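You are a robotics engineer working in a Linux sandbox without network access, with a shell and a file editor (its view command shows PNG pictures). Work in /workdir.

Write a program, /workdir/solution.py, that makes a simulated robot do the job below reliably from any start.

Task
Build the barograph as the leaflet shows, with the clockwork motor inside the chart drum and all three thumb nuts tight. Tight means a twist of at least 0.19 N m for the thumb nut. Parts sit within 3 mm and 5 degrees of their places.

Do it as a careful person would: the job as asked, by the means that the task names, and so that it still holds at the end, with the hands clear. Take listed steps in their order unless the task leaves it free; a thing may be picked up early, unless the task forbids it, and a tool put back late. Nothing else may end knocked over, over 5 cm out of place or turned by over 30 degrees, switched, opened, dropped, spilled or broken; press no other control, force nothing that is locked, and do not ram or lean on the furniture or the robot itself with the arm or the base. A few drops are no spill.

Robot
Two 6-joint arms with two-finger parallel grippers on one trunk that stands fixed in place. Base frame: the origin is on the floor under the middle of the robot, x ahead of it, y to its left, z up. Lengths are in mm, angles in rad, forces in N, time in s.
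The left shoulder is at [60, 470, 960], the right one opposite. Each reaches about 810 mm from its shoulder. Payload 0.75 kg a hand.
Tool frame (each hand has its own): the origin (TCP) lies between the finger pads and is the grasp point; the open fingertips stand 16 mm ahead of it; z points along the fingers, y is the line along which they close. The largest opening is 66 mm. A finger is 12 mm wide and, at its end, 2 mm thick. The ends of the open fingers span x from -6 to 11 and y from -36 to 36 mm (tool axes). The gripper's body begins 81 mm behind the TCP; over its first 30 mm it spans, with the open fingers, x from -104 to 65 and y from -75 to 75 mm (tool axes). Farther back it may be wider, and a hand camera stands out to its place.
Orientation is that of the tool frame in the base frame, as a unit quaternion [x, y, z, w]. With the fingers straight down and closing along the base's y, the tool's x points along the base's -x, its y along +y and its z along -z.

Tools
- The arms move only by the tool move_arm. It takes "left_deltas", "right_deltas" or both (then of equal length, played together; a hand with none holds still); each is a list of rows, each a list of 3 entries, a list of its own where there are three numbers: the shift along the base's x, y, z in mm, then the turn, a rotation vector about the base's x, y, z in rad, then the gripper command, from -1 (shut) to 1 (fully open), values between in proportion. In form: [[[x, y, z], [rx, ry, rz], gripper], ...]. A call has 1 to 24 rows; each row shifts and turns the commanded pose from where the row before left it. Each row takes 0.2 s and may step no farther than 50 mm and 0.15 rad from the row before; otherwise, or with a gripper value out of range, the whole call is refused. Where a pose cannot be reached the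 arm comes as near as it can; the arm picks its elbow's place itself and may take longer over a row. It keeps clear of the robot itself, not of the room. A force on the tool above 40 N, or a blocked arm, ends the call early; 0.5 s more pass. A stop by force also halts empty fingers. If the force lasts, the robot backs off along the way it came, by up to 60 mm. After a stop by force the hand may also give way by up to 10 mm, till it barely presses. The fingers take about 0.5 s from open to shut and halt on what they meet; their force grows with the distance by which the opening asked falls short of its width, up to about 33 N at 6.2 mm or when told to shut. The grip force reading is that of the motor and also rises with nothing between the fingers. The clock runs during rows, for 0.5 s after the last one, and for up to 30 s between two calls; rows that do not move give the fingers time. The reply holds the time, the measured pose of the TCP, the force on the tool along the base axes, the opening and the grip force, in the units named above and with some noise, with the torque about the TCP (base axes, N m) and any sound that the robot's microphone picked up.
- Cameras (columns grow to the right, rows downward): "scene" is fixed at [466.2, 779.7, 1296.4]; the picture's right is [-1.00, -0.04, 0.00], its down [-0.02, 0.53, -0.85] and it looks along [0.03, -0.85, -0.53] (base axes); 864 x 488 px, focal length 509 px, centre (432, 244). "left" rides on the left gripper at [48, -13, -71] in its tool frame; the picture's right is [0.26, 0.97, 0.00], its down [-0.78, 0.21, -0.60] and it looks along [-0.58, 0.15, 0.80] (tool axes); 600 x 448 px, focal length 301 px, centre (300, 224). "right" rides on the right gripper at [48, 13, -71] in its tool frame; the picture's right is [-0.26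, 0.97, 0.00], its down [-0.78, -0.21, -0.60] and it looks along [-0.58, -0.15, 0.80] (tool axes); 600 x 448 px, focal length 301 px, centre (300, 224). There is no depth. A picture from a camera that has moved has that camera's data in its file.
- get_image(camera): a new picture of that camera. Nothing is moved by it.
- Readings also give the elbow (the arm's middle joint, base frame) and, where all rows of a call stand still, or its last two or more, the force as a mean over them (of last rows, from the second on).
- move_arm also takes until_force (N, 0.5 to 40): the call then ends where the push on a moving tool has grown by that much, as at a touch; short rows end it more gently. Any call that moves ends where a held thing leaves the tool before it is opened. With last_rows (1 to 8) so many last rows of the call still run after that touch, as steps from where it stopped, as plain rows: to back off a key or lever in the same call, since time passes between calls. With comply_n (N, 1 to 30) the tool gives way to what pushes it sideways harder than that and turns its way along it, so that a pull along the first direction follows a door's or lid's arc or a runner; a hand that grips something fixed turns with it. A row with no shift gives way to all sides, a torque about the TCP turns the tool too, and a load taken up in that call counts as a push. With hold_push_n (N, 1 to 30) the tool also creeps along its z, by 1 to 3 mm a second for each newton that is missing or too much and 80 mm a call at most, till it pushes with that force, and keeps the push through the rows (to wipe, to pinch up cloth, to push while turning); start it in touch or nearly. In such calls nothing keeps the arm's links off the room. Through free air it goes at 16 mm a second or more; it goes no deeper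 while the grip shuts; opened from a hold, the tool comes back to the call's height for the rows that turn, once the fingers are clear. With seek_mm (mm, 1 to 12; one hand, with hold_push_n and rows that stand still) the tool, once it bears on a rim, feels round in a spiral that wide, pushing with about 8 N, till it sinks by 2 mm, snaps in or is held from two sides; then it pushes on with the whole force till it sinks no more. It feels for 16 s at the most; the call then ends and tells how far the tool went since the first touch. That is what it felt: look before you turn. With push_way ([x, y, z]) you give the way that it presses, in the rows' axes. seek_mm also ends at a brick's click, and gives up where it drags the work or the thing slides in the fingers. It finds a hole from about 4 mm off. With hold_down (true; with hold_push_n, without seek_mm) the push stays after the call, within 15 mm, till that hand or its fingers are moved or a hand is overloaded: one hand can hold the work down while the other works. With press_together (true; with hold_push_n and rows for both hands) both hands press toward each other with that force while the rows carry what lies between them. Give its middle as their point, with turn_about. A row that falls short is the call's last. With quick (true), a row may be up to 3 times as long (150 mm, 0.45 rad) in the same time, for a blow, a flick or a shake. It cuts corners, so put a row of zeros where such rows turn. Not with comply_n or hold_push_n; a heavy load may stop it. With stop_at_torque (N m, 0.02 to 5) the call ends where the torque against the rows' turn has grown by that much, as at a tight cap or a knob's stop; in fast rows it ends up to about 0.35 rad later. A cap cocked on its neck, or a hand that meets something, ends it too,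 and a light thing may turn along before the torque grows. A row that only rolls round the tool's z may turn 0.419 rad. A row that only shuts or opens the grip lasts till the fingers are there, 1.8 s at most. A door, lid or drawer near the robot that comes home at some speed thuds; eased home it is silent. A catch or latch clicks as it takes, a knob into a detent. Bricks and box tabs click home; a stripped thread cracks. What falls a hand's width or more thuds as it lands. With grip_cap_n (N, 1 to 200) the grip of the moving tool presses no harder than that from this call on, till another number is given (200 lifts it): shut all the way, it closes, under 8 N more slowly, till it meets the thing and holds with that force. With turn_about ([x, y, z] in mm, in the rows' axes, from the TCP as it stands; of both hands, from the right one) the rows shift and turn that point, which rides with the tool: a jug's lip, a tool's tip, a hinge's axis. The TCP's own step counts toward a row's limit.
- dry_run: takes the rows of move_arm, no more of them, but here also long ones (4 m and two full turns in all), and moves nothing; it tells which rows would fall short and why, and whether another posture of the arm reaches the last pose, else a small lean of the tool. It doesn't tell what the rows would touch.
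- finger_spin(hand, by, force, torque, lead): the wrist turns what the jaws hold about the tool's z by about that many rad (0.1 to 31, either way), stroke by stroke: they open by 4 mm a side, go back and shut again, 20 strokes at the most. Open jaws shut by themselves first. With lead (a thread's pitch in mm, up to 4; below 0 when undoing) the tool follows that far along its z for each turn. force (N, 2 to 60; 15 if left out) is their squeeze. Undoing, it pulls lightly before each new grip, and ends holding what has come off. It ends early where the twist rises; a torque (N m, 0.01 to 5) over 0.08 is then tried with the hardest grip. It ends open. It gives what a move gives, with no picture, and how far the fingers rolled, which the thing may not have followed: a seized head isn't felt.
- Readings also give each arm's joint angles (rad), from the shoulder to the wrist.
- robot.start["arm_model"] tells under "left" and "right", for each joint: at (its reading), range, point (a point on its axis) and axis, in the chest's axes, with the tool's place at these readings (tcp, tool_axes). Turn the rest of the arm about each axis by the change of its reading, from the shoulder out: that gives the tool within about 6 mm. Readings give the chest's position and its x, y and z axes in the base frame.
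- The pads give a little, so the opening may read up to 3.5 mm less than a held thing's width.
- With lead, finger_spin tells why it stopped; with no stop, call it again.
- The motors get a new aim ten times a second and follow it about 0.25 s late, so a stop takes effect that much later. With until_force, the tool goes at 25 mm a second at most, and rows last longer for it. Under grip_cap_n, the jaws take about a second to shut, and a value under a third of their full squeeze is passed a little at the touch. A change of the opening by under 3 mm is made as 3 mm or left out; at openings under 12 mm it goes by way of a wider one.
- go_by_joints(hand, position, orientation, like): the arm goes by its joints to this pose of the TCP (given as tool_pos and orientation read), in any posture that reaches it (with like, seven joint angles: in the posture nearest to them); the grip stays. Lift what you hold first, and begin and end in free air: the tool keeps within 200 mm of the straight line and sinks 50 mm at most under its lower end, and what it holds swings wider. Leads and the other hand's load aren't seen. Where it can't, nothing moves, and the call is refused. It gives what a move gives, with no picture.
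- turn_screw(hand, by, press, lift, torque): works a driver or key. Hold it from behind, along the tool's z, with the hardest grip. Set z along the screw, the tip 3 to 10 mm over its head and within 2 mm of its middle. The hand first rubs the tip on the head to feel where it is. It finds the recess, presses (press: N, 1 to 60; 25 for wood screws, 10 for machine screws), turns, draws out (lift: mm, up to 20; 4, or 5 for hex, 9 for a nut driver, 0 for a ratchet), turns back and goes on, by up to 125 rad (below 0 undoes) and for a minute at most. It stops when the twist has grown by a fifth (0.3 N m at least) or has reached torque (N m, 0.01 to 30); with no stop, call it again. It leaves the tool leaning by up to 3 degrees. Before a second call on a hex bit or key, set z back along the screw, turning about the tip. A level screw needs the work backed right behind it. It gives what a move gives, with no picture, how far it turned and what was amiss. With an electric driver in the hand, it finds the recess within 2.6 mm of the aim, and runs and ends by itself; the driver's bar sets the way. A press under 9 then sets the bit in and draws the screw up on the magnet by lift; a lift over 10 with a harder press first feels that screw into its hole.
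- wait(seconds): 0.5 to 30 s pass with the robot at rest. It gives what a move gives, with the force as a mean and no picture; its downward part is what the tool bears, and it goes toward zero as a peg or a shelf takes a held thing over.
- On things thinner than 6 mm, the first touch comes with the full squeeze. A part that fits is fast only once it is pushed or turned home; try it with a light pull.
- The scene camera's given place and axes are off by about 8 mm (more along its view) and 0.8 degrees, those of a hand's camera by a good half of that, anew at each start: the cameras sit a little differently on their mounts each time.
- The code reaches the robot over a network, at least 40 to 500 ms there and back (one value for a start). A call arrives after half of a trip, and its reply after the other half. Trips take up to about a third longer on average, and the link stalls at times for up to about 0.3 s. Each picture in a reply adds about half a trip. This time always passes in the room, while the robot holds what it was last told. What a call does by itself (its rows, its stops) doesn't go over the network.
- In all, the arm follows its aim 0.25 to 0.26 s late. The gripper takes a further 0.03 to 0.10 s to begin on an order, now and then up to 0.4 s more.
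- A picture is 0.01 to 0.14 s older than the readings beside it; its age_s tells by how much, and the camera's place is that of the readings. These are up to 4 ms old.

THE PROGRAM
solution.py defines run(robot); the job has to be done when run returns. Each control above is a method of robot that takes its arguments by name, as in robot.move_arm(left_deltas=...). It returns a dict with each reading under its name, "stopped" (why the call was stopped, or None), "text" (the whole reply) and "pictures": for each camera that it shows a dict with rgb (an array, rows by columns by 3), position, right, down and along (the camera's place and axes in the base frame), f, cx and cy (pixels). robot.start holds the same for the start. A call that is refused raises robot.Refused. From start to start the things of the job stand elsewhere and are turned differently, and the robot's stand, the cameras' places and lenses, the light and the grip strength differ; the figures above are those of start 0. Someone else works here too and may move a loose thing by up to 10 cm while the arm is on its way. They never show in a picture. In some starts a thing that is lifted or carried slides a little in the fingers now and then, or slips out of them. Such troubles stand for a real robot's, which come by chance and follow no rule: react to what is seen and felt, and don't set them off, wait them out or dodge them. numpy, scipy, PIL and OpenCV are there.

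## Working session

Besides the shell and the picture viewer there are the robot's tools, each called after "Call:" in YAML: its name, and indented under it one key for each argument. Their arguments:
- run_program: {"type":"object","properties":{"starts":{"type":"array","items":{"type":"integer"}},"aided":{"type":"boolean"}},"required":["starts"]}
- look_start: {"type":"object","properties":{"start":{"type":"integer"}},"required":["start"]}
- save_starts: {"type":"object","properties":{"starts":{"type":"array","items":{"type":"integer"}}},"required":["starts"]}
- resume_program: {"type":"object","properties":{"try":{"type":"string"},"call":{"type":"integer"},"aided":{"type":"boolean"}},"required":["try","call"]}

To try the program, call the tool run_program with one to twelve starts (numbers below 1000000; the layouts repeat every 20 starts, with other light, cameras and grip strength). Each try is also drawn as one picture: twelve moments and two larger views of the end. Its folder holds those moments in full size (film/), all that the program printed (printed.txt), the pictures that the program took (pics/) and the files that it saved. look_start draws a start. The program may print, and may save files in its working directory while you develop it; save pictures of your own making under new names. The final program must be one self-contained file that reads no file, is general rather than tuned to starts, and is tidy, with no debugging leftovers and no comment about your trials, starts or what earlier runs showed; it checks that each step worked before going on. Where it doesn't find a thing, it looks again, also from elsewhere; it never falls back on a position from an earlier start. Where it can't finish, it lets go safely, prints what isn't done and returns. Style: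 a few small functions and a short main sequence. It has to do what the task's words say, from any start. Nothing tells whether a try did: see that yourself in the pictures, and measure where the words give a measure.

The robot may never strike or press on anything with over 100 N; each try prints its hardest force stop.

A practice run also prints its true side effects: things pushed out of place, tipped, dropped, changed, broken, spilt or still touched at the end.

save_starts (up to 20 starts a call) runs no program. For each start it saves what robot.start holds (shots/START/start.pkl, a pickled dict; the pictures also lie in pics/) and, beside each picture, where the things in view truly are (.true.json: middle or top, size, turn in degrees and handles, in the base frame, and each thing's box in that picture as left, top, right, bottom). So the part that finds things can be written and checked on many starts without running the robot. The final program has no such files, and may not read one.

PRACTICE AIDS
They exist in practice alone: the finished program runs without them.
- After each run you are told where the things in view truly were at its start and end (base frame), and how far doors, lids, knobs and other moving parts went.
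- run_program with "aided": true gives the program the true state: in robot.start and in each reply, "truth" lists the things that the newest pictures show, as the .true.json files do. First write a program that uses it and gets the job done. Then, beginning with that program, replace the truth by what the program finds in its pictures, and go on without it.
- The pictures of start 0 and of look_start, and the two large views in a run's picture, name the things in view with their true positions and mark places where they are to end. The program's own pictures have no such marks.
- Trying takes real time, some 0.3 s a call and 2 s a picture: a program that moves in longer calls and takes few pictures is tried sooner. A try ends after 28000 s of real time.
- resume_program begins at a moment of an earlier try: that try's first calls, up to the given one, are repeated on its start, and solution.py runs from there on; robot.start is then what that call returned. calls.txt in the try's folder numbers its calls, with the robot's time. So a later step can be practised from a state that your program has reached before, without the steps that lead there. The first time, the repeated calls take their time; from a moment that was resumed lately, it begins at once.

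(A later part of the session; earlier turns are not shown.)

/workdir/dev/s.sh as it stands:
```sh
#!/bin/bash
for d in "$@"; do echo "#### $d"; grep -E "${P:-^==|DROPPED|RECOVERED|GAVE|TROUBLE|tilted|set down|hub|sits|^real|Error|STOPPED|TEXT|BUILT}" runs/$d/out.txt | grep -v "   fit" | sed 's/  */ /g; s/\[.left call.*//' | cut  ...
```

Call:
run_program:
  starts: [20,23,26,29,30,34,36,37]
  aided: true

```text
start 20: the program ran to its end; ended at 960 s after 392 calls; force stops 3, the hardest at 40 N; side effects: bg capsule1 is still touched; picture: runs/038_start20/film.png
truly, at the start (base frame, mm): aneroid capsule middle [478.0, 215.0, 754.0], turned -89.0 degrees; aneroid capsule middle [477.0, 285.0, 754.0], turned -89.0 degrees; aneroid capsule middle [553.0, 216.0, 754.0], turned -89.0 degrees; aneroid capsule middle [552.0, 286.0, 754.0], turned -89.0 degrees; aneroid capsule middle [552.0, 356.0, 754.0], turned -89.0 degrees; brass pillar middle [672.0, -322.0, 794.0], turned -93.0 degrees; brass pillar middle [669.0, -382.0, 794.0], turned -93.0 degrees; cross beam middle [529.0, -379.0, 760.0], turned -93.0 degrees; clockwork motor middle [658.0, 217.0, 772.0], turned -89.0 degrees; chart drum middle [657.0, 327.0, 796.0], turned -89.0 degrees; pen arm middle [595.0, -398.0, 770.0], turned -93.0 degrees; ink bottle middle [460.0, -445.0, 771.0], turned -93.0 degrees; thumb nut middle [468.0, -310.0, 755.0], turned -93.0 degrees; thumb nut middle [464.0, -370.0, 755.0], turned -93.0 degrees; thumb nut middle [477.0, 358.0, 755.0], turned -89.0 degrees; barograph plinth middle [592.0, -50.0, 812.0], turned -90.0 degrees
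truly, at the end (base frame, mm): aneroid capsule middle [479.0, 215.0, 754.0], turned -90.0 degrees; aneroid capsule middle [441.0, -41.0, 776.0], turned -90.0 degrees; aneroid capsule middle [554.0, 216.0, 754.0], turned -90.0 degrees; aneroid capsule middle [553.0, 286.0, 754.0], turned -89.0 degrees; aneroid capsule middle [486.0, -69.0, 784.0], turned 11.0 degrees; brass pillar middle [672.0, -322.0, 794.0], turned -93.0 degrees; brass pillar middle [668.0, -382.0, 794.0], turned -93.0 degrees; cross beam middle [528.0, -379.0, 760.0], turned -93.0 degrees; clockwork motor middle [659.0, 217.0, 772.0], turned -89.0 degrees; chart drum middle [657.0, 327.0, 796.0], turned -89.0 degrees; pen arm middle [594.0, -398.0, 770.0], turned -93.0 degrees; ink bottle middle [510.0, -172.0, 793.0], turned 40.0 degrees; thumb nut middle [467.0, -310.0, 755.0], turned -93.0 degrees; thumb nut middle [464.0, -370.0, 755.0], turned -93.0 degrees; thumb nut middle [477.0, 358.0, 755.0], turned -89.0 degrees; barograph plinth middle [467.0, -44.0, 812.0], turned -91.0 degrees

start 23: the program ran to its end; ended at 718 s after 352 calls; force stops 0; side effects: none; picture: runs/038_start23/film.png
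truly, at the start (base frame, mm): aneroid capsule middle [479.0, 193.0, 754.0], turned -87.0 degrees; aneroid capsule middle [475.0, 263.0, 754.0], turned -87.0 degrees; aneroid capsule middle [554.0, 197.0, 754.0], turned -87.0 degrees; aneroid capsule middle [550.0, 267.0, 754.0], turned -87.0 degrees; aneroid capsule middle [546.0, 337.0, 754.0], turned -87.0 degrees; brass pillar middle [668.0, -312.0, 794.0], turned -95.0 degrees; brass pillar middle [663.0, -372.0, 794.0], turned -95.0 degrees; cross beam middle [523.0, -364.0, 760.0], turned -95.0 degrees; clockwork motor middle [658.0, 202.0, 772.0], turned -87.0 degrees; chart drum middle [652.0, 312.0, 796.0], turned -87.0 degrees; pen arm middle [588.0, -385.0, 770.0], turned -95.0 degrees; ink bottle middle [452.0, -428.0, 771.0], turned -95.0 degrees; thumb nut middle [464.0, -294.0, 755.0], turned -95.0 degrees; thumb nut middle [459.0, -354.0, 755.0], turned -95.0 degrees; thumb nut middle [471.0, 336.0, 755.0], turned -87.0 degrees; barograph drum board middle [570.0, 263.0, 752.0], turned -87.0 degrees
truly, at the end (base frame, mm): aneroid capsule middle [479.0, 193.0, 754.0], turned -87.0 degrees; aneroid capsule middle [475.0, 263.0, 754.0], turned -87.0 degrees; aneroid capsule middle [554.0, 197.0, 754.0], turned -87.0 degrees; aneroid capsule middle [550.0, 267.0, 754.0], turned -87.0 degrees; aneroid capsule middle [573.0, 343.0, 754.0], turned -86.0 degrees; brass pillar middle [668.0, -312.0, 794.0], turned -95.0 degrees; brass pillar middle [662.0, -372.0, 794.0], turned -95.0 degrees; cross beam middle [523.0, -364.0, 760.0], turned -95.0 degrees; clockwork motor middle [658.0, 202.0, 772.0], turned -87.0 degrees; chart drum middle [652.0, 312.0, 796.0], turned -87.0 degrees; pen arm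 middle [588.0, -385.0, 770.0], turned -95.0 degrees; ink bottle middle [513.0, -177.0, 793.0], turned -36.0 degrees; thumb nut middle [464.0, -294.0, 755.0], turned -95.0 degrees; thumb nut middle [458.0, -353.0, 755.0], turned -95.0 degrees; thumb nut middle [471.0, 336.0, 755.0], turned -87.0 degrees; barograph drum board middle [570.0, 263.0, 752.0], turned -87.0 degrees

start 26: the program ran to its end; ended at 2718 s after 1400 calls; force stops 0; side effects: none; picture: runs/038_start26/film.png
truly, at the start (base frame, mm): aneroid capsule middle [452.0, 199.0, 754.0], turned -94.0 degrees; aneroid capsule middle [457.0, 269.0, 754.0], turned -94.0 degrees; aneroid capsule middle [527.0, 193.0, 754.0], turned -94.0 degrees; aneroid capsule middle [532.0, 263.0, 754.0], turned -94.0 degrees; aneroid capsule middle [537.0, 333.0, 754.0], turned -94.0 degrees; brass pillar middle [615.0, -342.0, 794.0], turned -99.0 degrees; brass pillar middle [605.0, -402.0, 794.0], turned -99.0 degrees; cross beam middle [466.0, -384.0, 760.0], turned -99.0 degrees; clockwork motor middle [632.0, 185.0, 772.0], turned -94.0 degrees; chart drum middle [640.0, 295.0, 796.0], turned -94.0 degrees; pen arm middle [530.0, -410.0, 770.0], turned -99.0 degrees; ink bottle middle [391.0, -443.0, 771.0], turned -99.0 degrees; thumb nut middle [413.0, -310.0, 755.0], turned -99.0 degrees; thumb nut middle [403.0, -369.0, 755.0], turned -99.0 degrees; thumb nut middle [463.0, 341.0, 755.0], turned -94.0 degrees; barograph plinth middle [542.0, -50.0, 812.0], turned -90.0 degrees
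truly, at the end (base frame, mm): aneroid capsule middle [556.0, -73.0, 796.0], turned -95.0 degrees; aneroid capsule middle [556.0, -73.0, 832.0], turned -84.0 degrees; aneroid capsule middle [556.0, -73.0, 808.0], turned -102.0 degrees; aneroid capsule middle [556.0, -73.0, 820.0], turned 167.0 degrees; aneroid capsule middle [556.0, -73.0, 784.0], turned -87.0 degrees; brass pillar middle [555.0, -131.0, 816.0], turned -61.0 degrees; brass pillar middle [557.0, -15.0, 816.0], turned -63.0 degrees; cross beam middle [556.0, -73.0, 866.0], turned -92.0 degrees; chart drum middle [541.0, 56.0, 821.0], turned -113.0 degrees; pen arm middle [493.0, -67.0, 810.0], turned -91.0 degrees; ink bottle middle [579.0, -176.0, 793.0], turned -63.0 degrees; thumb nut middle [557.0, -15.0, 877.0], turned 89.0 degrees; thumb nut middle [556.0, -73.0, 845.0], turned -75.0 degrees; thumb nut middle [555.0, -131.0, 877.0], turned -122.0 degrees; barograph pen board middle [496.0, -399.0, 757.0], turned -99.0 degrees; barograph drum board middle [551.0, 257.0, 752.0], turned -94.0 degrees

start 29: the program ran to its end; ended at 2658 s after 1402 calls; force stops 0; side effects: none; picture: runs/038_start29/film.png
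truly, at the start (base frame, mm): aneroid capsule middle [459.0, 211.0, 754.0], turned -88.0 degrees; aneroid capsule middle [456.0, 281.0, 754.0], turned -88.0 degrees; aneroid capsule middle [534.0, 214.0, 754.0], turned -88.0 degrees; aneroid capsule middle [531.0, 284.0, 754.0], turned -88.0 degrees; aneroid capsule middle [529.0, 354.0, 754.0], turned -88.0 degrees; brass pillar middle [610.0, -309.0, 794.0], turned -93.0 degrees; brass pillar middle [607.0, -369.0, 794.0], turned -93.0 degrees; cross beam middle [467.0, -366.0, 760.0], turned -93.0 degrees; clockwork motor middle [639.0, 218.0, 772.0], turned -88.0 degrees; chart drum middle [635.0, 328.0, 796.0], turned -88.0 degrees; pen arm middle [533.0, -385.0, 770.0], turned -93.0 degrees; ink bottle middle [398.0, -432.0, 771.0], turned -93.0 degrees; thumb nut middle [406.0, -297.0, 755.0], turned -93.0 degrees; thumb nut middle [402.0, -357.0, 755.0], turned -93.0 degrees; thumb nut middle [454.0, 354.0, 755.0], turned -88.0 degrees; barograph drum board middle [551.0, 280.0, 752.0], turned -88.0 degrees
truly, at the end (base frame, mm): aneroid capsule middle [556.0, -73.0, 796.0], turned -91.0 degrees; aneroid capsule middle [556.0, -72.0, 832.0], turned -178.0 degrees; aneroid capsule middle [556.0, -73.0, 808.0], turned 134.0 degrees; aneroid capsule middle [556.0, -72.0, 820.0], turned 164.0 degrees; aneroid capsule middle [556.0, -72.0, 784.0], turned -91.0 degrees; brass pillar middle [557.0, -14.0, 816.0], turned -60.0 degrees; brass pillar middle [554.0, -130.0, 816.0], turned -61.0 degrees; cross beam middle [555.0, -73.0, 866.0], turned -91.0 degrees; chart drum middle [541.0, 56.0, 821.0], turned -112.0 degrees; pen arm middle [492.0, -66.0, 810.0], turned -91.0 degrees; thumb nut middle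 [557.0, -14.0, 877.0], turned -50.0 degrees; thumb nut middle [556.0, -72.0, 845.0], turned -105.0 degrees; thumb nut middle [555.0, -130.0, 877.0], turned -104.0 degrees; barograph pen board middle [496.0, -378.0, 757.0], turned -93.0 degrees; barograph drum board middle [549.0, 282.0, 752.0], turned -88.0 degrees

start 30: the program ran to its end; ended at 2740 s after 1381 calls; force stops 0; side effects: none; picture: runs/038_start30/film.png
truly, at the start (base frame, mm): aneroid capsule middle [452.0, 210.0, 754.0], turned -86.0 degrees; aneroid capsule middle [447.0, 280.0, 754.0], turned -86.0 degrees; aneroid capsule middle [527.0, 215.0, 754.0], turned -86.0 degrees; aneroid capsule middle [522.0, 285.0, 754.0], turned -86.0 degrees; aneroid capsule middle [517.0, 355.0, 754.0], turned -86.0 degrees; brass pillar middle [641.0, -360.0, 794.0], turned -110.0 degrees; brass pillar middle [621.0, -416.0, 794.0], turned -110.0 degrees; cross beam middle [488.0, -372.0, 760.0], turned -110.0 degrees; clockwork motor middle [632.0, 223.0, 772.0], turned -86.0 degrees; chart drum middle [624.0, 333.0, 796.0], turned -86.0 degrees; pen arm middle [545.0, -410.0, 770.0], turned -110.0 degrees; ink bottle middle [402.0, -415.0, 771.0], turned -110.0 degrees; thumb nut middle [449.0, -289.0, 755.0], turned -110.0 degrees; thumb nut middle [428.0, -345.0, 755.0], turned -110.0 degrees; thumb nut middle [442.0, 353.0, 755.0], turned -86.0 degrees; barograph drum board middle [542.0, 282.0, 752.0], turned -86.0 degrees
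truly, at the end (base frame, mm): aneroid capsule middle [555.0, -73.0, 796.0], turned 147.0 degrees; aneroid capsule middle [555.0, -73.0, 832.0], turned 164.0 degrees; aneroid capsule middle [555.0, -73.0, 808.0], turned -93.0 degrees; aneroid capsule middle [555.0, -73.0, 820.0], turned 177.0 degrees; aneroid capsule middle [555.0, -73.0, 784.0], turned -88.0 degrees; brass pillar middle [554.0, -132.0, 816.0], turned -61.0 degrees; brass pillar middle [556.0, -16.0, 816.0], turned -61.0 degrees; cross beam middle [555.0, -74.0, 866.0], turned -91.0 degrees; chart drum middle [539.0, 55.0, 821.0], turned -110.0 degrees; pen arm middle [492.0, -68.0, 810.0], turned -91.0 degrees; ink bottle middle [578.0, -176.0, 793.0], turned -73.0 degrees; thumb nut middle [556.0, -15.0, 877.0], turned -46.0 degrees; thumb nut middle [555.0, -73.0, 845.0], turned -145.0 degrees; thumb nut middle [554.0, -131.0, 877.0], turned -14.0 degrees; barograph pen board middle [513.0, -394.0, 757.0], turned -111.0 degrees; barograph drum board middle [541.0, 283.0, 752.0], turned -86.0 degrees

start 34: the program ran to its end; ended at 3115 s after 1527 calls; force stops 0; side effects: none; picture: runs/038_start34/film.png
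truly, at the start (base frame, mm): aneroid capsule middle [434.0, 194.0, 754.0], turned -90.0 degrees; aneroid capsule middle [434.0, 264.0, 754.0], turned -90.0 degrees; aneroid capsule middle [509.0, 194.0, 754.0], turned -90.0 degrees; aneroid capsule middle [509.0, 264.0, 754.0], turned -90.0 degrees; aneroid capsule middle [509.0, 334.0, 754.0], turned -90.0 degrees; brass pillar middle [626.0, -282.0, 794.0], turned -90.0 degrees; brass pillar middle [626.0, -342.0, 794.0], turned -90.0 degrees; cross beam middle [486.0, -346.0, 760.0], turned -90.0 degrees; clockwork motor middle [614.0, 194.0, 772.0], turned -90.0 degrees; chart drum middle [614.0, 304.0, 796.0], turned -90.0 degrees; pen arm middle [553.0, -362.0, 770.0], turned -90.0 degrees; ink bottle middle [420.0, -416.0, 771.0], turned -90.0 degrees; thumb nut middle [421.0, -281.0, 755.0], turned -90.0 degrees; thumb nut middle [421.0, -341.0, 755.0], turned -90.0 degrees; thumb nut middle [434.0, 337.0, 755.0], turned -90.0 degrees; barograph drum board middle [529.0, 259.0, 752.0], turned -90.0 degrees
truly, at the end (base frame, mm): aneroid capsule middle [553.0, -75.0, 796.0], turned -93.0 degrees; aneroid capsule middle [553.0, -74.0, 832.0], turned -87.0 degrees; aneroid capsule middle [553.0, -75.0, 808.0], turned -96.0 degrees; aneroid capsule middle [553.0, -75.0, 820.0], turned 164.0 degrees; aneroid capsule middle [553.0, -74.0, 784.0], turned -92.0 degrees; brass pillar middle [552.0, -133.0, 816.0], turned -63.0 degrees; brass pillar middle [554.0, -17.0, 816.0], turned -63.0 degrees; cross beam middle [553.0, -75.0, 866.0], turned -91.0 degrees; chart drum middle [539.0, 54.0, 821.0], turned -121.0 degrees; pen arm middle [490.0, -68.0, 810.0], turned -91.0 degrees; ink bottle middle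 [576.0, -177.0, 793.0], turned -61.0 degrees; thumb nut middle [553.0, -74.0, 845.0], turned -103.0 degrees; thumb nut middle [552.0, -132.0, 877.0], turned -78.0 degrees; thumb nut middle [554.0, -16.0, 877.0], turned 176.0 degrees; barograph pen board middle [520.0, -358.0, 757.0], turned -90.0 degrees; barograph drum board middle [530.0, 259.0, 752.0], turned -90.0 degrees

start 36: the program ran to its end; ended at 2940 s after 1407 calls; force stops 0; side effects: none; picture: runs/038_start36/film.png
truly, at the start (base frame, mm): aneroid capsule middle [429.0, 207.0, 754.0], turned -93.0 degrees; aneroid capsule middle [432.0, 277.0, 754.0], turned -93.0 degrees; aneroid capsule middle [504.0, 203.0, 754.0], turned -93.0 degrees; aneroid capsule middle [507.0, 273.0, 754.0], turned -93.0 degrees; aneroid capsule middle [510.0, 343.0, 754.0], turned -93.0 degrees; brass pillar middle [601.0, -285.0, 794.0], turned -77.0 degrees; brass pillar middle [615.0, -343.0, 794.0], turned -77.0 degrees; cross beam middle [480.0, -380.0, 760.0], turned -77.0 degrees; clockwork motor middle [609.0, 198.0, 772.0], turned -93.0 degrees; chart drum middle [614.0, 308.0, 796.0], turned -93.0 degrees; pen arm middle [548.0, -379.0, 770.0], turned -77.0 degrees; ink bottle middle [432.0, -463.0, 771.0], turned -77.0 degrees; thumb nut middle [401.0, -332.0, 755.0], turned -77.0 degrees; thumb nut middle [415.0, -390.0, 755.0], turned -77.0 degrees; thumb nut middle [436.0, 350.0, 755.0], turned -93.0 degrees; barograph drum board middle [527.0, 267.0, 752.0], turned -93.0 degrees
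truly, at the end (base frame, mm): aneroid capsule middle [555.0, -75.0, 832.0], turned 160.0 degrees; aneroid capsule middle [556.0, -74.0, 796.0], turned -93.0 degrees; aneroid capsule middle [555.0, -74.0, 820.0], turned -178.0 degrees; aneroid capsule middle [556.0, -74.0, 808.0], turned -93.0 degrees; aneroid capsule middle [556.0, -74.0, 784.0], turned -88.0 degrees; brass pillar middle [554.0, -133.0, 816.0], turned -41.0 degrees; brass pillar middle [557.0, -17.0, 816.0], turned -45.0 degrees; cross beam middle [555.0, -75.0, 866.0], turned -91.0 degrees; chart drum middle [540.0, 55.0, 821.0], turned -114.0 degrees; pen arm middle [492.0, -68.0, 810.0], turned -91.0 degrees; thumb nut middle [555.0, -75.0, 845.0], turned -64.0 degrees; thumb nut middle [554.0, -133.0, 877.0], turned -125.0 degrees; thumb nut middle [557.0, -17.0, 877.0], turned -88.0 degrees; barograph pen board middle [511.0, -383.0, 757.0], turned -76.0 degrees; barograph drum board middle [526.0, 266.0, 752.0], turned -92.0 degrees

start 37: the program ran to its end; ended at 804 s after 384 calls; force stops 0; side effects: bg plinth is still touched; bg capsule4 is still touched; picture: runs/038_start37/film.png
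truly, at the start (base frame, mm): aneroid capsule middle [477.0, 246.0, 754.0], turned -89.0 degrees; aneroid capsule middle [475.0, 316.0, 754.0], turned -89.0 degrees; aneroid capsule middle [552.0, 248.0, 754.0], turned -89.0 degrees; aneroid capsule middle [550.0, 318.0, 754.0], turned -89.0 degrees; aneroid capsule middle [549.0, 388.0, 754.0], turned -89.0 degrees; brass pillar middle [645.0, -233.0, 794.0], turned -87.0 degrees; brass pillar middle [647.0, -293.0, 794.0], turned -87.0 degrees; cross beam middle [508.0, -304.0, 760.0], turned -87.0 degrees; clockwork motor middle [657.0, 251.0, 772.0], turned -89.0 degrees; chart drum middle [654.0, 361.0, 796.0], turned -89.0 degrees; pen arm middle [575.0, -316.0, 770.0], turned -87.0 degrees; ink bottle middle [446.0, -377.0, 771.0], turned -87.0 degrees; thumb nut middle [440.0, -243.0, 755.0], turned -87.0 degrees; thumb nut middle [443.0, -303.0, 755.0], turned -87.0 degrees; thumb nut middle [474.0, 389.0, 755.0], turned -89.0 degrees; barograph drum board middle [570.0, 314.0, 752.0], turned -89.0 degrees
truly, at the end (base frame, mm): aneroid capsule middle [477.0, 246.0, 754.0], turned -89.0 degrees; aneroid capsule middle [475.0, 316.0, 754.0], turned -89.0 degrees; aneroid capsule middle [552.0, 248.0, 754.0], turned -89.0 degrees; aneroid capsule middle [550.0, 318.0, 754.0], turned -89.0 degrees; aneroid capsule middle [490.0, -25.0, 823.0], turned -120.0 degrees; brass pillar middle [645.0, -233.0, 794.0], turned -87.0 degrees; brass pillar middle [647.0, -293.0, 794.0], turned -87.0 degrees; cross beam middle [508.0, -305.0, 760.0], turned -87.0 degrees; clockwork motor middle [657.0, 251.0, 772.0], turned -89.0 degrees; chart drum middle [654.0, 361.0, 796.0], turned -89.0 degrees; pen arm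 middle [575.0, -316.0, 770.0], turned -87.0 degrees; ink bottle middle [516.0, -127.0, 793.0], turned 17.0 degrees; thumb nut middle [440.0, -243.0, 755.0], turned -87.0 degrees; thumb nut middle [443.0, -303.0, 755.0], turned -87.0 degrees; thumb nut middle [474.0, 389.0, 755.0], turned -89.0 degrees; barograph plinth middle [470.0, 0.0, 812.0], turned -90.0 degrees
```

```bash
cd /workdir; P='DROP|TROUBLE|^real|Error|STOPPED|BUILT|set down' dev/s.sh $(cd runs; ls -d 038*)
```

```text
#### 038_start20
DROPS {6}
!! TROUBLE fit the capsule is not seen in the hand pic 51 fit 157 
 set down left call 209 t 508 at [436.99 -35.18 829.37] F [ 7. -7.6 -6.6] M [-0.02 -0.15 0.23] w 63.4 f 0.1 capsule [440.65 -41.45 786.89]
!! TROUBLE fit the capsule is not seen in the hand pic 100 fit 380 
 STOPPED 375 stopped in row 8 (left hand): the force on the tool passed its limit at 40 N (the readings are from after the stop); the commanded pose i
 STOPPED 383 stopped in row 8 (left hand): the force on the tool passed its limit at 40 N (the readings are from after the stop); the commanded pose i
 STOPPED 391 stopped in row 8 (left hand): the force on the tool passed its limit at 40 N (the readings are from after the stop); the commanded pose i
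real 2493 s cpu 373 s calls 392 pics 103
#### 038_start23
DROPS {1, 6}
!! TROUBLE fit the capsule is not where it was pic 42 fit 99 
!! TROUBLE fit the capsule is not where it was pic 58 fit 107 
!! TROUBLE fit the capsule is not where it was pic 74 fit 115 
DROPPED from 92 capsule
!! TROUBLE fit dropped on purpose pic 91 fit 128 
real 1984 s cpu 566 s calls 352 pics 91
#### 038_start26
DROPS {6}
DROPPED from 65 nut
!! TROUBLE fit dropped on purpose pic 98 fit 464 
 set down left call 797 t 1604 at [380.42 -27.29 835.01] F [ 0.7 -3.5 -3.9] M [ 0. -0.03 -0.01] w 38.8 f 0.1 nut [379.76 -26.59 770.62]
 set down right call 1020 t 2029 at [ 401.7 -630.12 803.37] F [ 6.5 -4.7 -5. ] M [-0.19 -0.15 -0.11] w 38.5 f 0.1 nut_lying [ 401.43 -615.69 740.06]
 set down right call 1045 t 2075 at [ 409.69 -620.29 799.44] F [ 4.4 -1.6 -4.8] M [-0.16 -0.23 0. ] w 38.5 f 0.1 nut [ 402.21 -617.5 739.82]
BUILT
real 8333 s cpu 698 s calls 1400 pics 273
#### 038_start29
DROPS {6}
DROPPED from 66 nut
!! TROUBLE fit dropped on purpose pic 98 fit 464 
 set down left call 802 t 1561 at [373.84 -24.91 831.39] F [-0.6 1.6 -4.9] M [-0.19 -0.14 -0.1 ] w 38.9 f 0.0 nut [374.74 -25.62 769.08]
!! TROUBLE fit the right hand closed to 0 mm instead of 26 mm pic 208 fit 982 
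BUILT
real 8323 s cpu 790 s calls 1402 pics 282
#### 038_start30
DROPS {6}
DROPPED from 78 nut
!! TROUBLE fit dropped on purpose pic 106 fit 520 
 set down left call 795 t 1622 at [383.04 -26.88 832.54] F [-0.9 2.6 -5.1] M [-0.16 -0.14 -0.05] w 38.4 f 0.0 nut [383.09 -28.61 769.37]
 set down right call 1005 t 2031 at [ 405.71 -637.68 800.98] F [ 6.9 -5. -5.9] M [-0.21 -0.17 -0.13] w 38.4 f 0.1 nut_lying [ 406.93 -622.39 739.11]
 set down right call 1030 t 2080 at [ 417.6 -626. 798.7] F [ 8.7 -3.2 -5.9] M [-0.12 -0.27 -0.02] w 38.4 f 0.0 nut [ 408.49 -621.98 739.36]
BUILT
real 8268 s cpu 687 s calls 1381 pics 271
#### 038_start34
DROPS {1}
DROPPED from 103 capsule
!! TROUBLE fit dropped on purpose pic 44 fit 111 
 STOPPED 1207 stopped in row 5 (left hand): the held thing left the tool; the commanded pose is now the measured one
!! TROUBLE fit stopped in row 5 (left hand): the held thing left the tool; the commanded pose is now the measured one pic 230 fit 1077 
!! TROUBLE fit no pen is found within reach pic 267 fit 1224 
!! TROUBLE fit no pen is found within reach pic 282 fit 1227 
!! TROUBLE fit no pen is found within reach pic 297 fit 1230 
BUILT
real 9165 s cpu 861 s calls 1527 pics 322
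#### 038_start36
DROPS set()
!! TROUBLE tighten the nut is not seen between the fingers pic 193 fit 989 
BUILT
real 9648 s cpu 529 s calls 1407 pics 244
#### 038_start37
DROPS {1}
DROPPED from 108 capsule
!! TROUBLE fit dropped on purpose pic 43 fit 104 
!! TROUBLE fit the capsule is not where it was pic 59 fit 112 
 STOPPED 304 stopped in row 5 (left hand): the held thing left the tool; the commanded pose is now the measured one
!! TROUBLE fit stopped in row 5 (left hand): the held thing left the tool; the commanded pose is now the measured one pic 76 fit 125 
 STOPPED 383 stopped in row 7 (left hand): the held thing left the tool; the commanded pose is now the measured one
!! TROUBLE fit stopped in row 7 (left hand): the held thing left the tool; the commanded pose is now the measured one pic 98 fit 173 
real 2195 s cpu 576 s calls 384 pics 98
```

```bash
cd /workdir; wc -l src/*.py; cat src/g_work.py
```

```text
   88 src/a_geo.py
  183 src/b_vis.py
   88 src/c_shapes.py
  182 src/d_arm.py
   69 src/e_cal.py
   95 src/f_find.py
   72 src/f_plan.py
  424 src/g_work.py
   11 src/z_run.py
 1212 total


# ---------------------------------------------------------------- the work

SURVEY = [(-150, 200, 30, 5), (-100, 480, -10, 5), (-20, 335, 0, 10), (60, 335, 35, 15), (60, 335, -30, 15),
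          (130, 335, 0, 25), (0, 100, 50, 20)]     # ahead of and beside the plinth, heading, lean
SWING = 45 * DEG
PITCH = 1
TIGHT, FIRM, NUT_DRAG = 0.19, 0.27, 0.03    # N m: asked for, aimed at, taken by a nut that runs freely


class Bench:
    """Both arms, the plinth with what is fitted to it, and the loose parts."""

    def __init__(self, robot):
        self.arms = [Arm(robot, side) for side in SHOULDER]
        self.plinth, self.seats = Part('plinth', PLINTH), MOVEMENT + RECORDER
        self.loose, self.pegs, self.refuted, self.fallen = [], [], [], set()
        self.home = self.room = None
        self.brought = False    # whether a part may already be on the next seat

    def use(self, arm):
        for other in self.arms:
            if other is not arm:
                other.park()
        return arm

    def nearer_arm(self, point):
        return self.use(min(self.arms, key=lambda arm: norm(point - SHOULDER[arm.side])))

    def on_plinth(self, place, height):
        return self.plinth.pose @ pose((*place, height))

    def over_plate(self, point):
        return (abs(carry(inv(self.plinth.pose), [point])[0, :2]) < (70, 150)).all()

    def obstacles(self, but=None):
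        return surface([t for t in [self.plinth] + self.loose + self.pegs if t is not but or t.righted])

    # ------------------------------------------------------------ looking

    def see_plinth(self, view, shift=2., turn=0.008):
        self.plinth.pose = pose(np.r_[self.plinth.pose[:2, 3], TABLE], yaw(self.plinth.pose) * Z)
        return locate(view, self.plinth, doubt(shift, shift, 1.5, .005, .005, turn))

    def find_plinth(self):
        for heading, lean, distance, roll in VIEWPOINTS:
            middle = self.plinth.pose[:3, 3] + 50 * Z
            if self.see_plinth(self.nearer_arm(middle).look_at(middle, heading, lean, distance, roll), 20, 0.05):
                return
        raise Trouble('the plinth is not found')

    def survey(self, aside=0):
        """Looks over the table with both hands, and finds the loose parts and the table's edge."""
        views = []
        for arm in self.arms:
            for ahead, beside, heading, lean in SURVEY:
                target = self.home[:3, 3] + (ahead, -MIRROR[arm.side] * (beside + aside), 10)
                views.append(self.use(arm).look_at(target, heading + aside / 4, lean, 380))
                views[-1].cover(self.plinth.shape[2:], inv(views[-1].camera) @ self.plinth.pose, 2)
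        cells = self.home[:3, 3] + [(x, y, 0) for x in np.arange(-4, 5) * CELL for y in np.arange(-12, 13) * CELL]
        self.loose = find_parts(views, [seat.part for seat in self.seats], self.fallen, self.refuted[-2:],
                                [cell + z * Z for cell in cells for z in ((PLATE,) if self.over_plate(cell) else (4, 14))])
        if self.room is None:
            self.room = room_in_front(views, self.home)
            self.pegs = [PEGS[part.name].at(part.pose) for part in self.loose if part.name in PEGS]

    def see_load(self, arm):
        """Finds the held part in a new picture. Returns the picture with that part masked."""
        view, part = arm.look(), arm.load
        part.pose = view.tool @ arm.held
        firm, slid = play(arm.held, 1, .4, 1, .012, .02, .012), play(arm.held, 4, .4, 4, .012, .15, .012)
        if arm.width < part.width - 6 or not locate(view, part, firm, [slid, 2 * firm + doubt(0, 0, 12, 0, 0, 0)]):
            raise Trouble(f'the {part.name} is not seen in the hand')
        held = inv(view.tool) @ part.pose
        if norm(to_six(inv(arm.held) @ held) * [1, 1, 1, 50, 50, 50]) > 2.5:
            arm.held = held
        view.cover(part.shape, inv(view.camera) @ part.pose, 3)
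        return view

    def measure(self, arm):
        """Finds the held part and the plinth in one picture. Returns the part's pose on the plinth."""
        view = self.see_load(arm)
        if not (self.see_plinth(view) or self.see_plinth(view, 20, 0.05)):
            raise Trouble('the plinth is not where it was')
        return inv(self.plinth.pose) @ arm.load.pose

    def sits(self, arm, seat, height):
        """Looks, from several sides if need be, whether a part is on its seat at this height."""
        frame, part = pose((*seat.place, height)), copy(KIT[seat.part])
        part.shape = part.shape + [Solid(carry(inv(frame), s.corners), show='') for s in self.plinth.shape]
        near, far = doubt(.7, .7, 1.5, .01, .01, .02 * part.long), doubt(1, 1, 6, .04, .04, .04 * part.long)
        for heading, lean in ((45, 15), (10, 20), (80, 25)):
            view = arm.look_at((self.plinth.pose @ frame)[:3, 3] + part.height / 2 * Z, heading, lean, 230)
            if self.see_plinth(view):
                expected = part.pose = self.plinth.pose @ frame
                if locate(view, part, near, [far], 0.36):
                    off = to_six(inv(expected) @ part.pose)
                    if norm(off[:3]) < 2.5 and norm(off[3:]) < 3.5 * DEG:
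                        return True
        return False

    # ------------------------------------------------------------ moving the plinth

    def slide(self, goal):
        """Slides the plinth along the table, holding it by the spindle and the pen's post."""
        middle = self.plinth.pose[:3, 3]
        by, turn = (goal[:3, 3] - middle) * [1, 1, 0], (yaw(goal) - yaw(self.plinth.pose)) * Z
        for arm, place, height, width in zip(self.arms, (SPINDLE, POST), (50, 44), (8, 16.5)):
            point, obstacles = self.on_plinth(place, height)[:3, 3], self.obstacles()
            headings = MIRROR[arm.side] * np.array([80, 85, 90]) * DEG
            costs = grip_costs(arm.side, point, [60 * Z, by, by + 60 * Z], 40,
                               obstacles[norm((obstacles - point)[:, :2], axis=1) > 12], headings)
            lean, heading = np.unravel_index(costs.argmin(), costs.shape)
            arm.opening = 40
            arm.travel(grip_pose(point + 55 * Z, headings[heading], LEANS[lean]))
            self.see_plinth(arm.look())
            for up in (25, 8, 0):
                arm.shift(self.on_plinth(place, height + up)[:3, 3] - carry(arm.tool, [PAD])[0], 6)
            arm.grip(width)
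        steps = np.r_[np.arange(1, 21), 20, 20][:, None] / 20
        motion = pose(middle + steps * by, steps * turn) @ pose(-middle)
        drive({arm: arm.rows(backward(arm.side, motion @ arm.tool)) for arm in self.arms})
        self.plinth.pose = motion[-1] @ self.plinth.pose
        for arm in self.arms:
            arm.let_go(40)
        for arm in self.arms:
            arm.shift(55 * Z, 10)
            arm.park()

    def move_plinth(self, goal, _):
        def away():
            off = to_six(inv(goal) @ self.plinth.pose)
            return norm(off[:2]) > 18 or abs(off[5]) > 8 * DEG

        if away():
            self.slide(goal)
            self.find_plinth()
        if away():
            raise Trouble('the plinth has not got to its place')

    # ------------------------------------------------------------ fitting one part

    def best_plan(self, parts, goals, depth=0, righting=False):
        return min((plan for part in parts for arm in self.arms for goal in goals
                    for plan in plans(arm, part, goal, depth, righting, self.obstacles(part))),
                   key=lambda plan: plan.cost, default=Plan(np.inf))

    def choose(self, seat):
        """The least awkward next move toward filling a seat, and whether it leads straight there: a part that has
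        fallen over or stands awkwardly is first put down elsewhere. What stands on the plinth comes first."""
        parts = [part for part in self.loose if part.name == seat.part]
        on_plate = [part for part in parts if self.over_plate(part.pose[:3, 3])]
        parts, beside = on_plate or parts, pose(self.home[:3, 3] + BESIDE)
        standing = [part for part in parts if not part.righted]
        plan = self.best_plan(standing, [self.on_plinth(seat.place, seat.release)], seat.entry - seat.release)
        if plan.cost < 60 and (on_plate or seat.part != 'nut' or plan.place[1] < 31 * DEG):     # nuts are hard to see edge-on
            return plan, True
        for some, goals, righting, limit in (
                ([part for part in standing if not part.long], [self.on_plinth(SPARE, PLATE)], False, 60),
                ([part for part in parts if part.righted], beside, True, 70), (parts, beside, False, np.inf)):
            plan = self.best_plan(some, goals, righting=righting)
            if plan.cost < limit:
                return plan, False
        self.refuted = []
        raise Trouble(f'no {seat.part} is found within reach')

    def reach_for(self, arm, part, heading, lean):
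        """Brings the open fingers round a part. Draws back, and tells so, if it proves to be an overturned nut."""
        def goal(up):
            return grip_point(part, part.pose, lean) + up * part.pose[:3, 2]

        top, expected = part.height - part.grip, part.pose
        arm.opening = OPEN
        arm.travel(grip_pose(goal(top + 35), heading, lean))
        for up, sigma in ((top + 18, 4), (8, 2)):
            view, axis = arm.look(), part.pose[:3, 2]
            level, tilted = (doubt(sigma, sigma, sigma / 2, tilt, tilt, .01 * sigma * part.long) for tilt in (.005, .15))
            seen = locate(view, part, level, [6 * level, 2 * tilted, 3 * tilted])
            if not seen or norm((part.pose - expected)[:3, 3]) > 18:
                raise Trouble(f'the {part.name} is not where it was')
            if part.shape is KIT['nut'].shape and overturned(view, part):
                self.loose[self.loose.index(part)] = OVERTURNED_NUT.at(pose(part.pose[:3, 3] + 4 * Z))
                return False
            if norm(part.pose[:2, 2]) < 5 * DEG:
                part.pose = upright(part.pose)
            swing = to_six(part.pose @ inv(expected) @ grip_pose(0, heading, lean) @ inv(arm.tool))[5] * part.long
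            arm.opening, pad = min(OPEN, part.width + 20), carry(arm.tool, [PAD])[0]
            arm.shift(goal(up) - pad, 6, np.cross(axis, part.pose[:3, 2]) + swing * Z, pad)
        for up in (3, 0):
            arm.shift(goal(up) - carry(arm.tool, [PAD])[0])
        return True

    def lift(self, plan, stand):
        """Grips a part and lifts it; it may be put down at `stand`. One that is to be righted counts as such from now on."""
        arm, part, tool = plan.arm, plan.part, grip_pose(0, *plan.place)
        held = inv(arm.tool) @ part.pose
        arm.grip(part.width)
        self.loose.remove(part)
        self.refuted = []
        arm.load, arm.held = copy(plan.final), pose(-held[1, 3] * Y) @ held
        if plan.final is not part:
            turned = tool @ arm.held @ pose(part.grip * Z)
            arm.held = inv(tool) @ pose(turned[:3, 3] - arm.load.grip * Z, np.arctan2(turned[0, 2], -turned[1, 2]) * Z)
        arm.stand = part.pose if stand is None else pose(stand[:3, 3], yaw(tool @ arm.held) * Z)
        arm.shift(12 * Z)
        arm.shift(24 * Z, 5)

    def set_down(self, arm):
        """Puts the held part down upright and draws back."""
        arm.travel(pose(18 * Z) @ arm.stand @ inv(arm.held))
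        with suppress(Trouble):
            self.see_load(arm)
        for up in (8, 3, -1):
            now = arm.tool @ arm.held
            arm.shift((arm.stand - now)[:3, 3] * [up > 3, up > 3, 1] + up * Z, 3, np.cross(now[:3, 2], Z), now[:3, 3])
        self.loose.append(arm.load.at(upright(arm.tool @ arm.held)))
        arm.let_go(arm.width + 14)
        arm.shift(45 * Z, 8)

    def fetch(self, seat):
        """Picks up a part for a seat. Returns the plan by which it is held."""
        for _ in range(7):
            plan, direct = self.choose(seat)
            self.refuted.append(copy(plan.part))    # until the fingers have it
            if self.reach_for(self.use(plan.arm), plan.part, *plan.pick):
                if direct:
                    self.lift(plan, None if plan.part.long else self.on_plinth(SPARE, PLATE))
                    return plan
                self.lift(plan, plan.goal)
                self.set_down(plan.arm)
        raise Trouble(f'no {seat.part} is got ready')

    def steer(self, arm, now, point, angle):
        """Moves the held part from its pose `now` on the plinth to stand upright at a point of the plinth."""
        part, axes = arm.load, self.plinth.pose[:3, :3]
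        turn = np.cross(now[:3, 2], Z) + (angle - yaw(now)) * part.long * Z
        arm.creep(axes @ (point - now[:3, 3]), 2.5, axes @ turn, part.pose[:3, 3],
                  np.array([.25, .25, 1.5, .01, .01, .004 if part.long else .02]))
        return self.measure(arm)

    def enter(self, arm, seat, heading, lean):
        """Brings the held part over its seat and starts it on. Returns its pose on the plinth."""
        mouth = np.r_[seat.place, seat.entry + 2]
        outward = (self.on_plinth(seat.place, 0)[:3, 3] - SHOULDER[arm.side]) * [1, 1, 0]
        slant = Z + 0.25 * np.cross(Z, outward) / norm(outward)     # so that the first joint keeps its way
        swing = 0.25 * DEG * (seat.part == 'pen')                   # so that the nib clears the drum
        onward = 5 * (arm.load.grip < 30)                           # a tall part would only swivel in the fingers
        tool = grip_pose(0, heading + 36 * swing, lean)
        tool[:3, 3] = carry(self.plinth.pose, [mouth + 36 * slant])[0] - tool[:3, :3] @ arm.held[:3, 3]
        arm.travel(tool)
        self.brought = True
        for short in onward * np.array([.4, .8, 0, .4, .8, 0]):
            now = self.measure(arm)
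            aim = mouth - short * np.array([np.cos(heading), np.sin(heading), 0]) @ self.plinth.pose[:3, :3]
            for up in (22, 12, 4, 1, 1):
                if now[2, 3] - mouth[2] > up + 1.5 or (up == 1 and norm((now[:3, 3] - aim)[:2]) > 1.8):
                    now = self.steer(arm, now, aim + up * slant, up * swing)
            arm.shift(min(0, seat.entry - 2.5 - now[2, 3]) * Z, 1.5)
            for _ in range(2):
                arm.feel(onward, 0.04 * (seat.part == 'beam'))
                now = self.measure(arm)
                if now[2, 3] + 58 * abs(now[2, 1]) * (seat.part == 'beam') < seat.entry - 4:
                    return now
            arm.shift(34 * Z, 4)
        raise Trouble(f'the {seat.part} does not go on')

    def lower(self, arm, seat, now):
        """Takes a part that is started on past the thread and down to its seat, rocking it if it hangs, and lets go."""
        for level in sorted({max(seat.entry - 18.5, seat.release), seat.release}, reverse=True):
            for onward in (0, -5, 5, -5, 5):
                if now[2, 3] > level + 2.2:
                    arm.relax()
                    arm.shift((-2.5 if onward else level - 1.5 - now[2, 3]) * Z, 4)
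                    if onward:
                        arm.feel(onward, 0.04 * (seat.part == 'beam'))
                    now = self.measure(arm)
        if now[2, 3] > seat.release + 4.5:
            raise Trouble(f'the {seat.part} does not go down')
        arm.let_go(arm.load.width + 10)
        arm.shift((seat.entry + 30 - seat.release) * Z, 12)

    def fit(self, seat, attempt):
        """Fetches a part, puts it in its seat and sees that it is there."""
        height = seat.release if seat.part == 'nut' else seat.height
        if attempt:
            if self.brought and self.sits(self.nearer_arm(self.on_plinth(seat.place, 0)[:3, 3]), seat, height):
                return
            self.fallen.add(seat.part)
            self.survey((-50, 0, 50)[attempt % 3])
        self.brought = False
        plan = self.fetch(seat)
        self.lower(plan.arm, seat, self.enter(plan.arm, seat, *plan.place))
        if not self.sits(plan.arm, seat, height):
            raise Trouble(f'the {seat.part} is not seen in its place')

    def tighten(self, seat, attempt):
        nut = KIT['nut'].at(self.on_plinth(seat.place, seat.height + 3))
        arm = self.nearer_arm(nut.pose[:3, 3])
        Wrench(arm, nut).work(0 if attempt else (seat.release - seat.height) / PITCH - 0.75)
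        self.find_plinth()
        if not self.sits(self.use(arm), seat, seat.height):
            raise Trouble('the nut is not seen in its place')

    def build_next(self):
        seat = self.seats[0]
        self.retry(8, self.fit, seat)
        if seat.part == 'nut':
            self.retry(3, self.tighten, seat)
        self.plinth.shape = self.plinth.shape + [s.moved(pose((*seat.place, seat.height))) for s in KIT[seat.part].shape]
        self.seats = self.seats[1:]

    # ------------------------------------------------------------ when something goes wrong

    def clear_hands(self):
        """Sets down whatever a hand still holds, and takes both hands away."""
        for arm in self.arms:
            if arm.held is not None and arm.width > 8:
                self.set_down(arm)
            elif arm.tool[2, 3] < CLEAR + 15 or arm.opening < 5:
                arm.let_go(max(arm.opening, arm.width + 12))
                arm.shift(40 * Z, 8)
        for arm in self.arms:
            arm.park()

    def retry(self, tries, step, target):
        """Runs a step until it works; after a failure the hands are cleared and the plinth is looked for."""
        for attempt in range(tries):
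            try:
                if attempt:
                    self.clear_hands()
                    self.find_plinth()
                return step(target, attempt)
            except Trouble as trouble:
                print('Trouble:', trouble)
        raise Trouble('a step keeps failing')


class Wrench:
    """A hand that turns a nut stroke by stroke about the nut's own axis, leaning as much as its reach needs."""

    def __init__(self, arm, nut):
        self.arm, self.nut, self.angle, self.bias, self.running = arm, nut, 0, np.zeros(3), [0.07]
        self.outward = np.arctan2(*(nut.pose[:3, 3] - SHOULDER[arm.side])[1::-1])
        stretch = norm(wrist(arm.side, grip_pose(nut.pose[:3, 3] + 20 * Z, self.outward + SWING, LEANS)), axis=1)
        self.lean = LEANS[np.argmax(stretch < REACH + 3)]

    def point(self):
        return self.nut.pose[:3, 3] + (tip_depth(self.lean) + 4.5) * Z

    def tool(self, angle, up=0):
        return grip_pose(self.point() + up * Z + self.bias, self.outward + angle, self.lean)

    def error(self):
        return carry(self.arm.tool, [PAD])[0] - self.point()

    def see_nut(self):
        if not locate(self.arm.look(), self.nut, doubt(1.5, 1.5, 1.5, .003, .003, 0)):
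            raise Trouble('the nut is not seen between the fingers')
        self.nut.pose = upright(self.nut.pose)

    def turn_to(self, angle):
        """Swings the hand round the nut. Returns the clockwise twist as read."""
        angles, self.angle = np.linspace(self.angle, angle, int(abs(angle - self.angle) / 0.13) + 2)[1:], angle
        self.arm.follow([self.tool(a) for a in angles], rest=0)
        return self.arm.reply[self.arm.side + '_moment'][2]

    def approach(self):
        self.arm.opening = self.nut.width + 10
        self.arm.travel(self.tool(0, 26))
        for up in (14, 6, 1):
            self.see_nut()
            self.arm.shift(up * Z - self.error(), 4)
        self.bias = (forward(self.arm.side, self.arm.want) - self.arm.tool)[:3, 3]

    def wind_back(self, look):
        """Swings the open hand back and centres it on the nut."""
        self.turn_to(SWING)
        if look:
            self.see_nut()
        for _ in range(4):
            self.bias -= 0.5 * (self.error() - self.error().clip(-1, 1))
            if norm(self.error()) < 2.5:
                break
            self.turn_to(SWING)

    def stroke(self, step):
        """Grips, turns in steps that shorten once the twist grows, and lets go.
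        Returns the highest twist beyond that of the freely running nut and the joints."""
        self.arm.grip(self.nut.width)
        peak = 0
        while self.angle > -SWING and peak < FIRM:
            twist = self.turn_to(max(self.angle - (step if peak < 0.09 else 0.06), -SWING))
            peak = max(peak, twist - np.median(self.running))
            self.running += [twist] * int(peak < 0.09)
        (self.arm.set_opening if peak < 0.09 else self.arm.let_go)(self.nut.width + 10)
        return peak

    def work(self, free_turns):
        """Runs the nut down until it is firm, or until it is tight and the fingers keep slipping on it."""
        self.approach()
        peaks = [0]
        for count in range(42):
            self.wind_back(count % 3 == 0 or peaks[-1] > 0.09)
            step = 2 * SWING if count * SWING / np.pi < free_turns else 0.2
            peaks.append(self.stroke(step if peaks[-1] < TIGHT - NUT_DRAG else 0.06))
            if min(peaks[-2:]) >= FIRM or min(peaks[-3:]) > TIGHT - NUT_DRAG:
                return self.arm.shift(30 * Z, 8)
        raise Trouble('the nut does not get tight')


def assemble(bench):
    """The leaflet's steps. The rods lie at the arms' limit, so the plinth is drawn nearer while they are built on."""
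    for arm in bench.arms:
        arm.relax()
        arm.park()
    bench.home = bench.plinth.pose = calibrate(bench.arms)
    bench.survey()
    for place, seats in ((pose(-min(125, bench.room - 20) * X) @ bench.home, MOVEMENT), (bench.home, RECORDER)):
        bench.retry(4, bench.move_plinth, place)
        for _ in seats:
            bench.build_next()
    for arm in bench.arms:
        arm.park()
```

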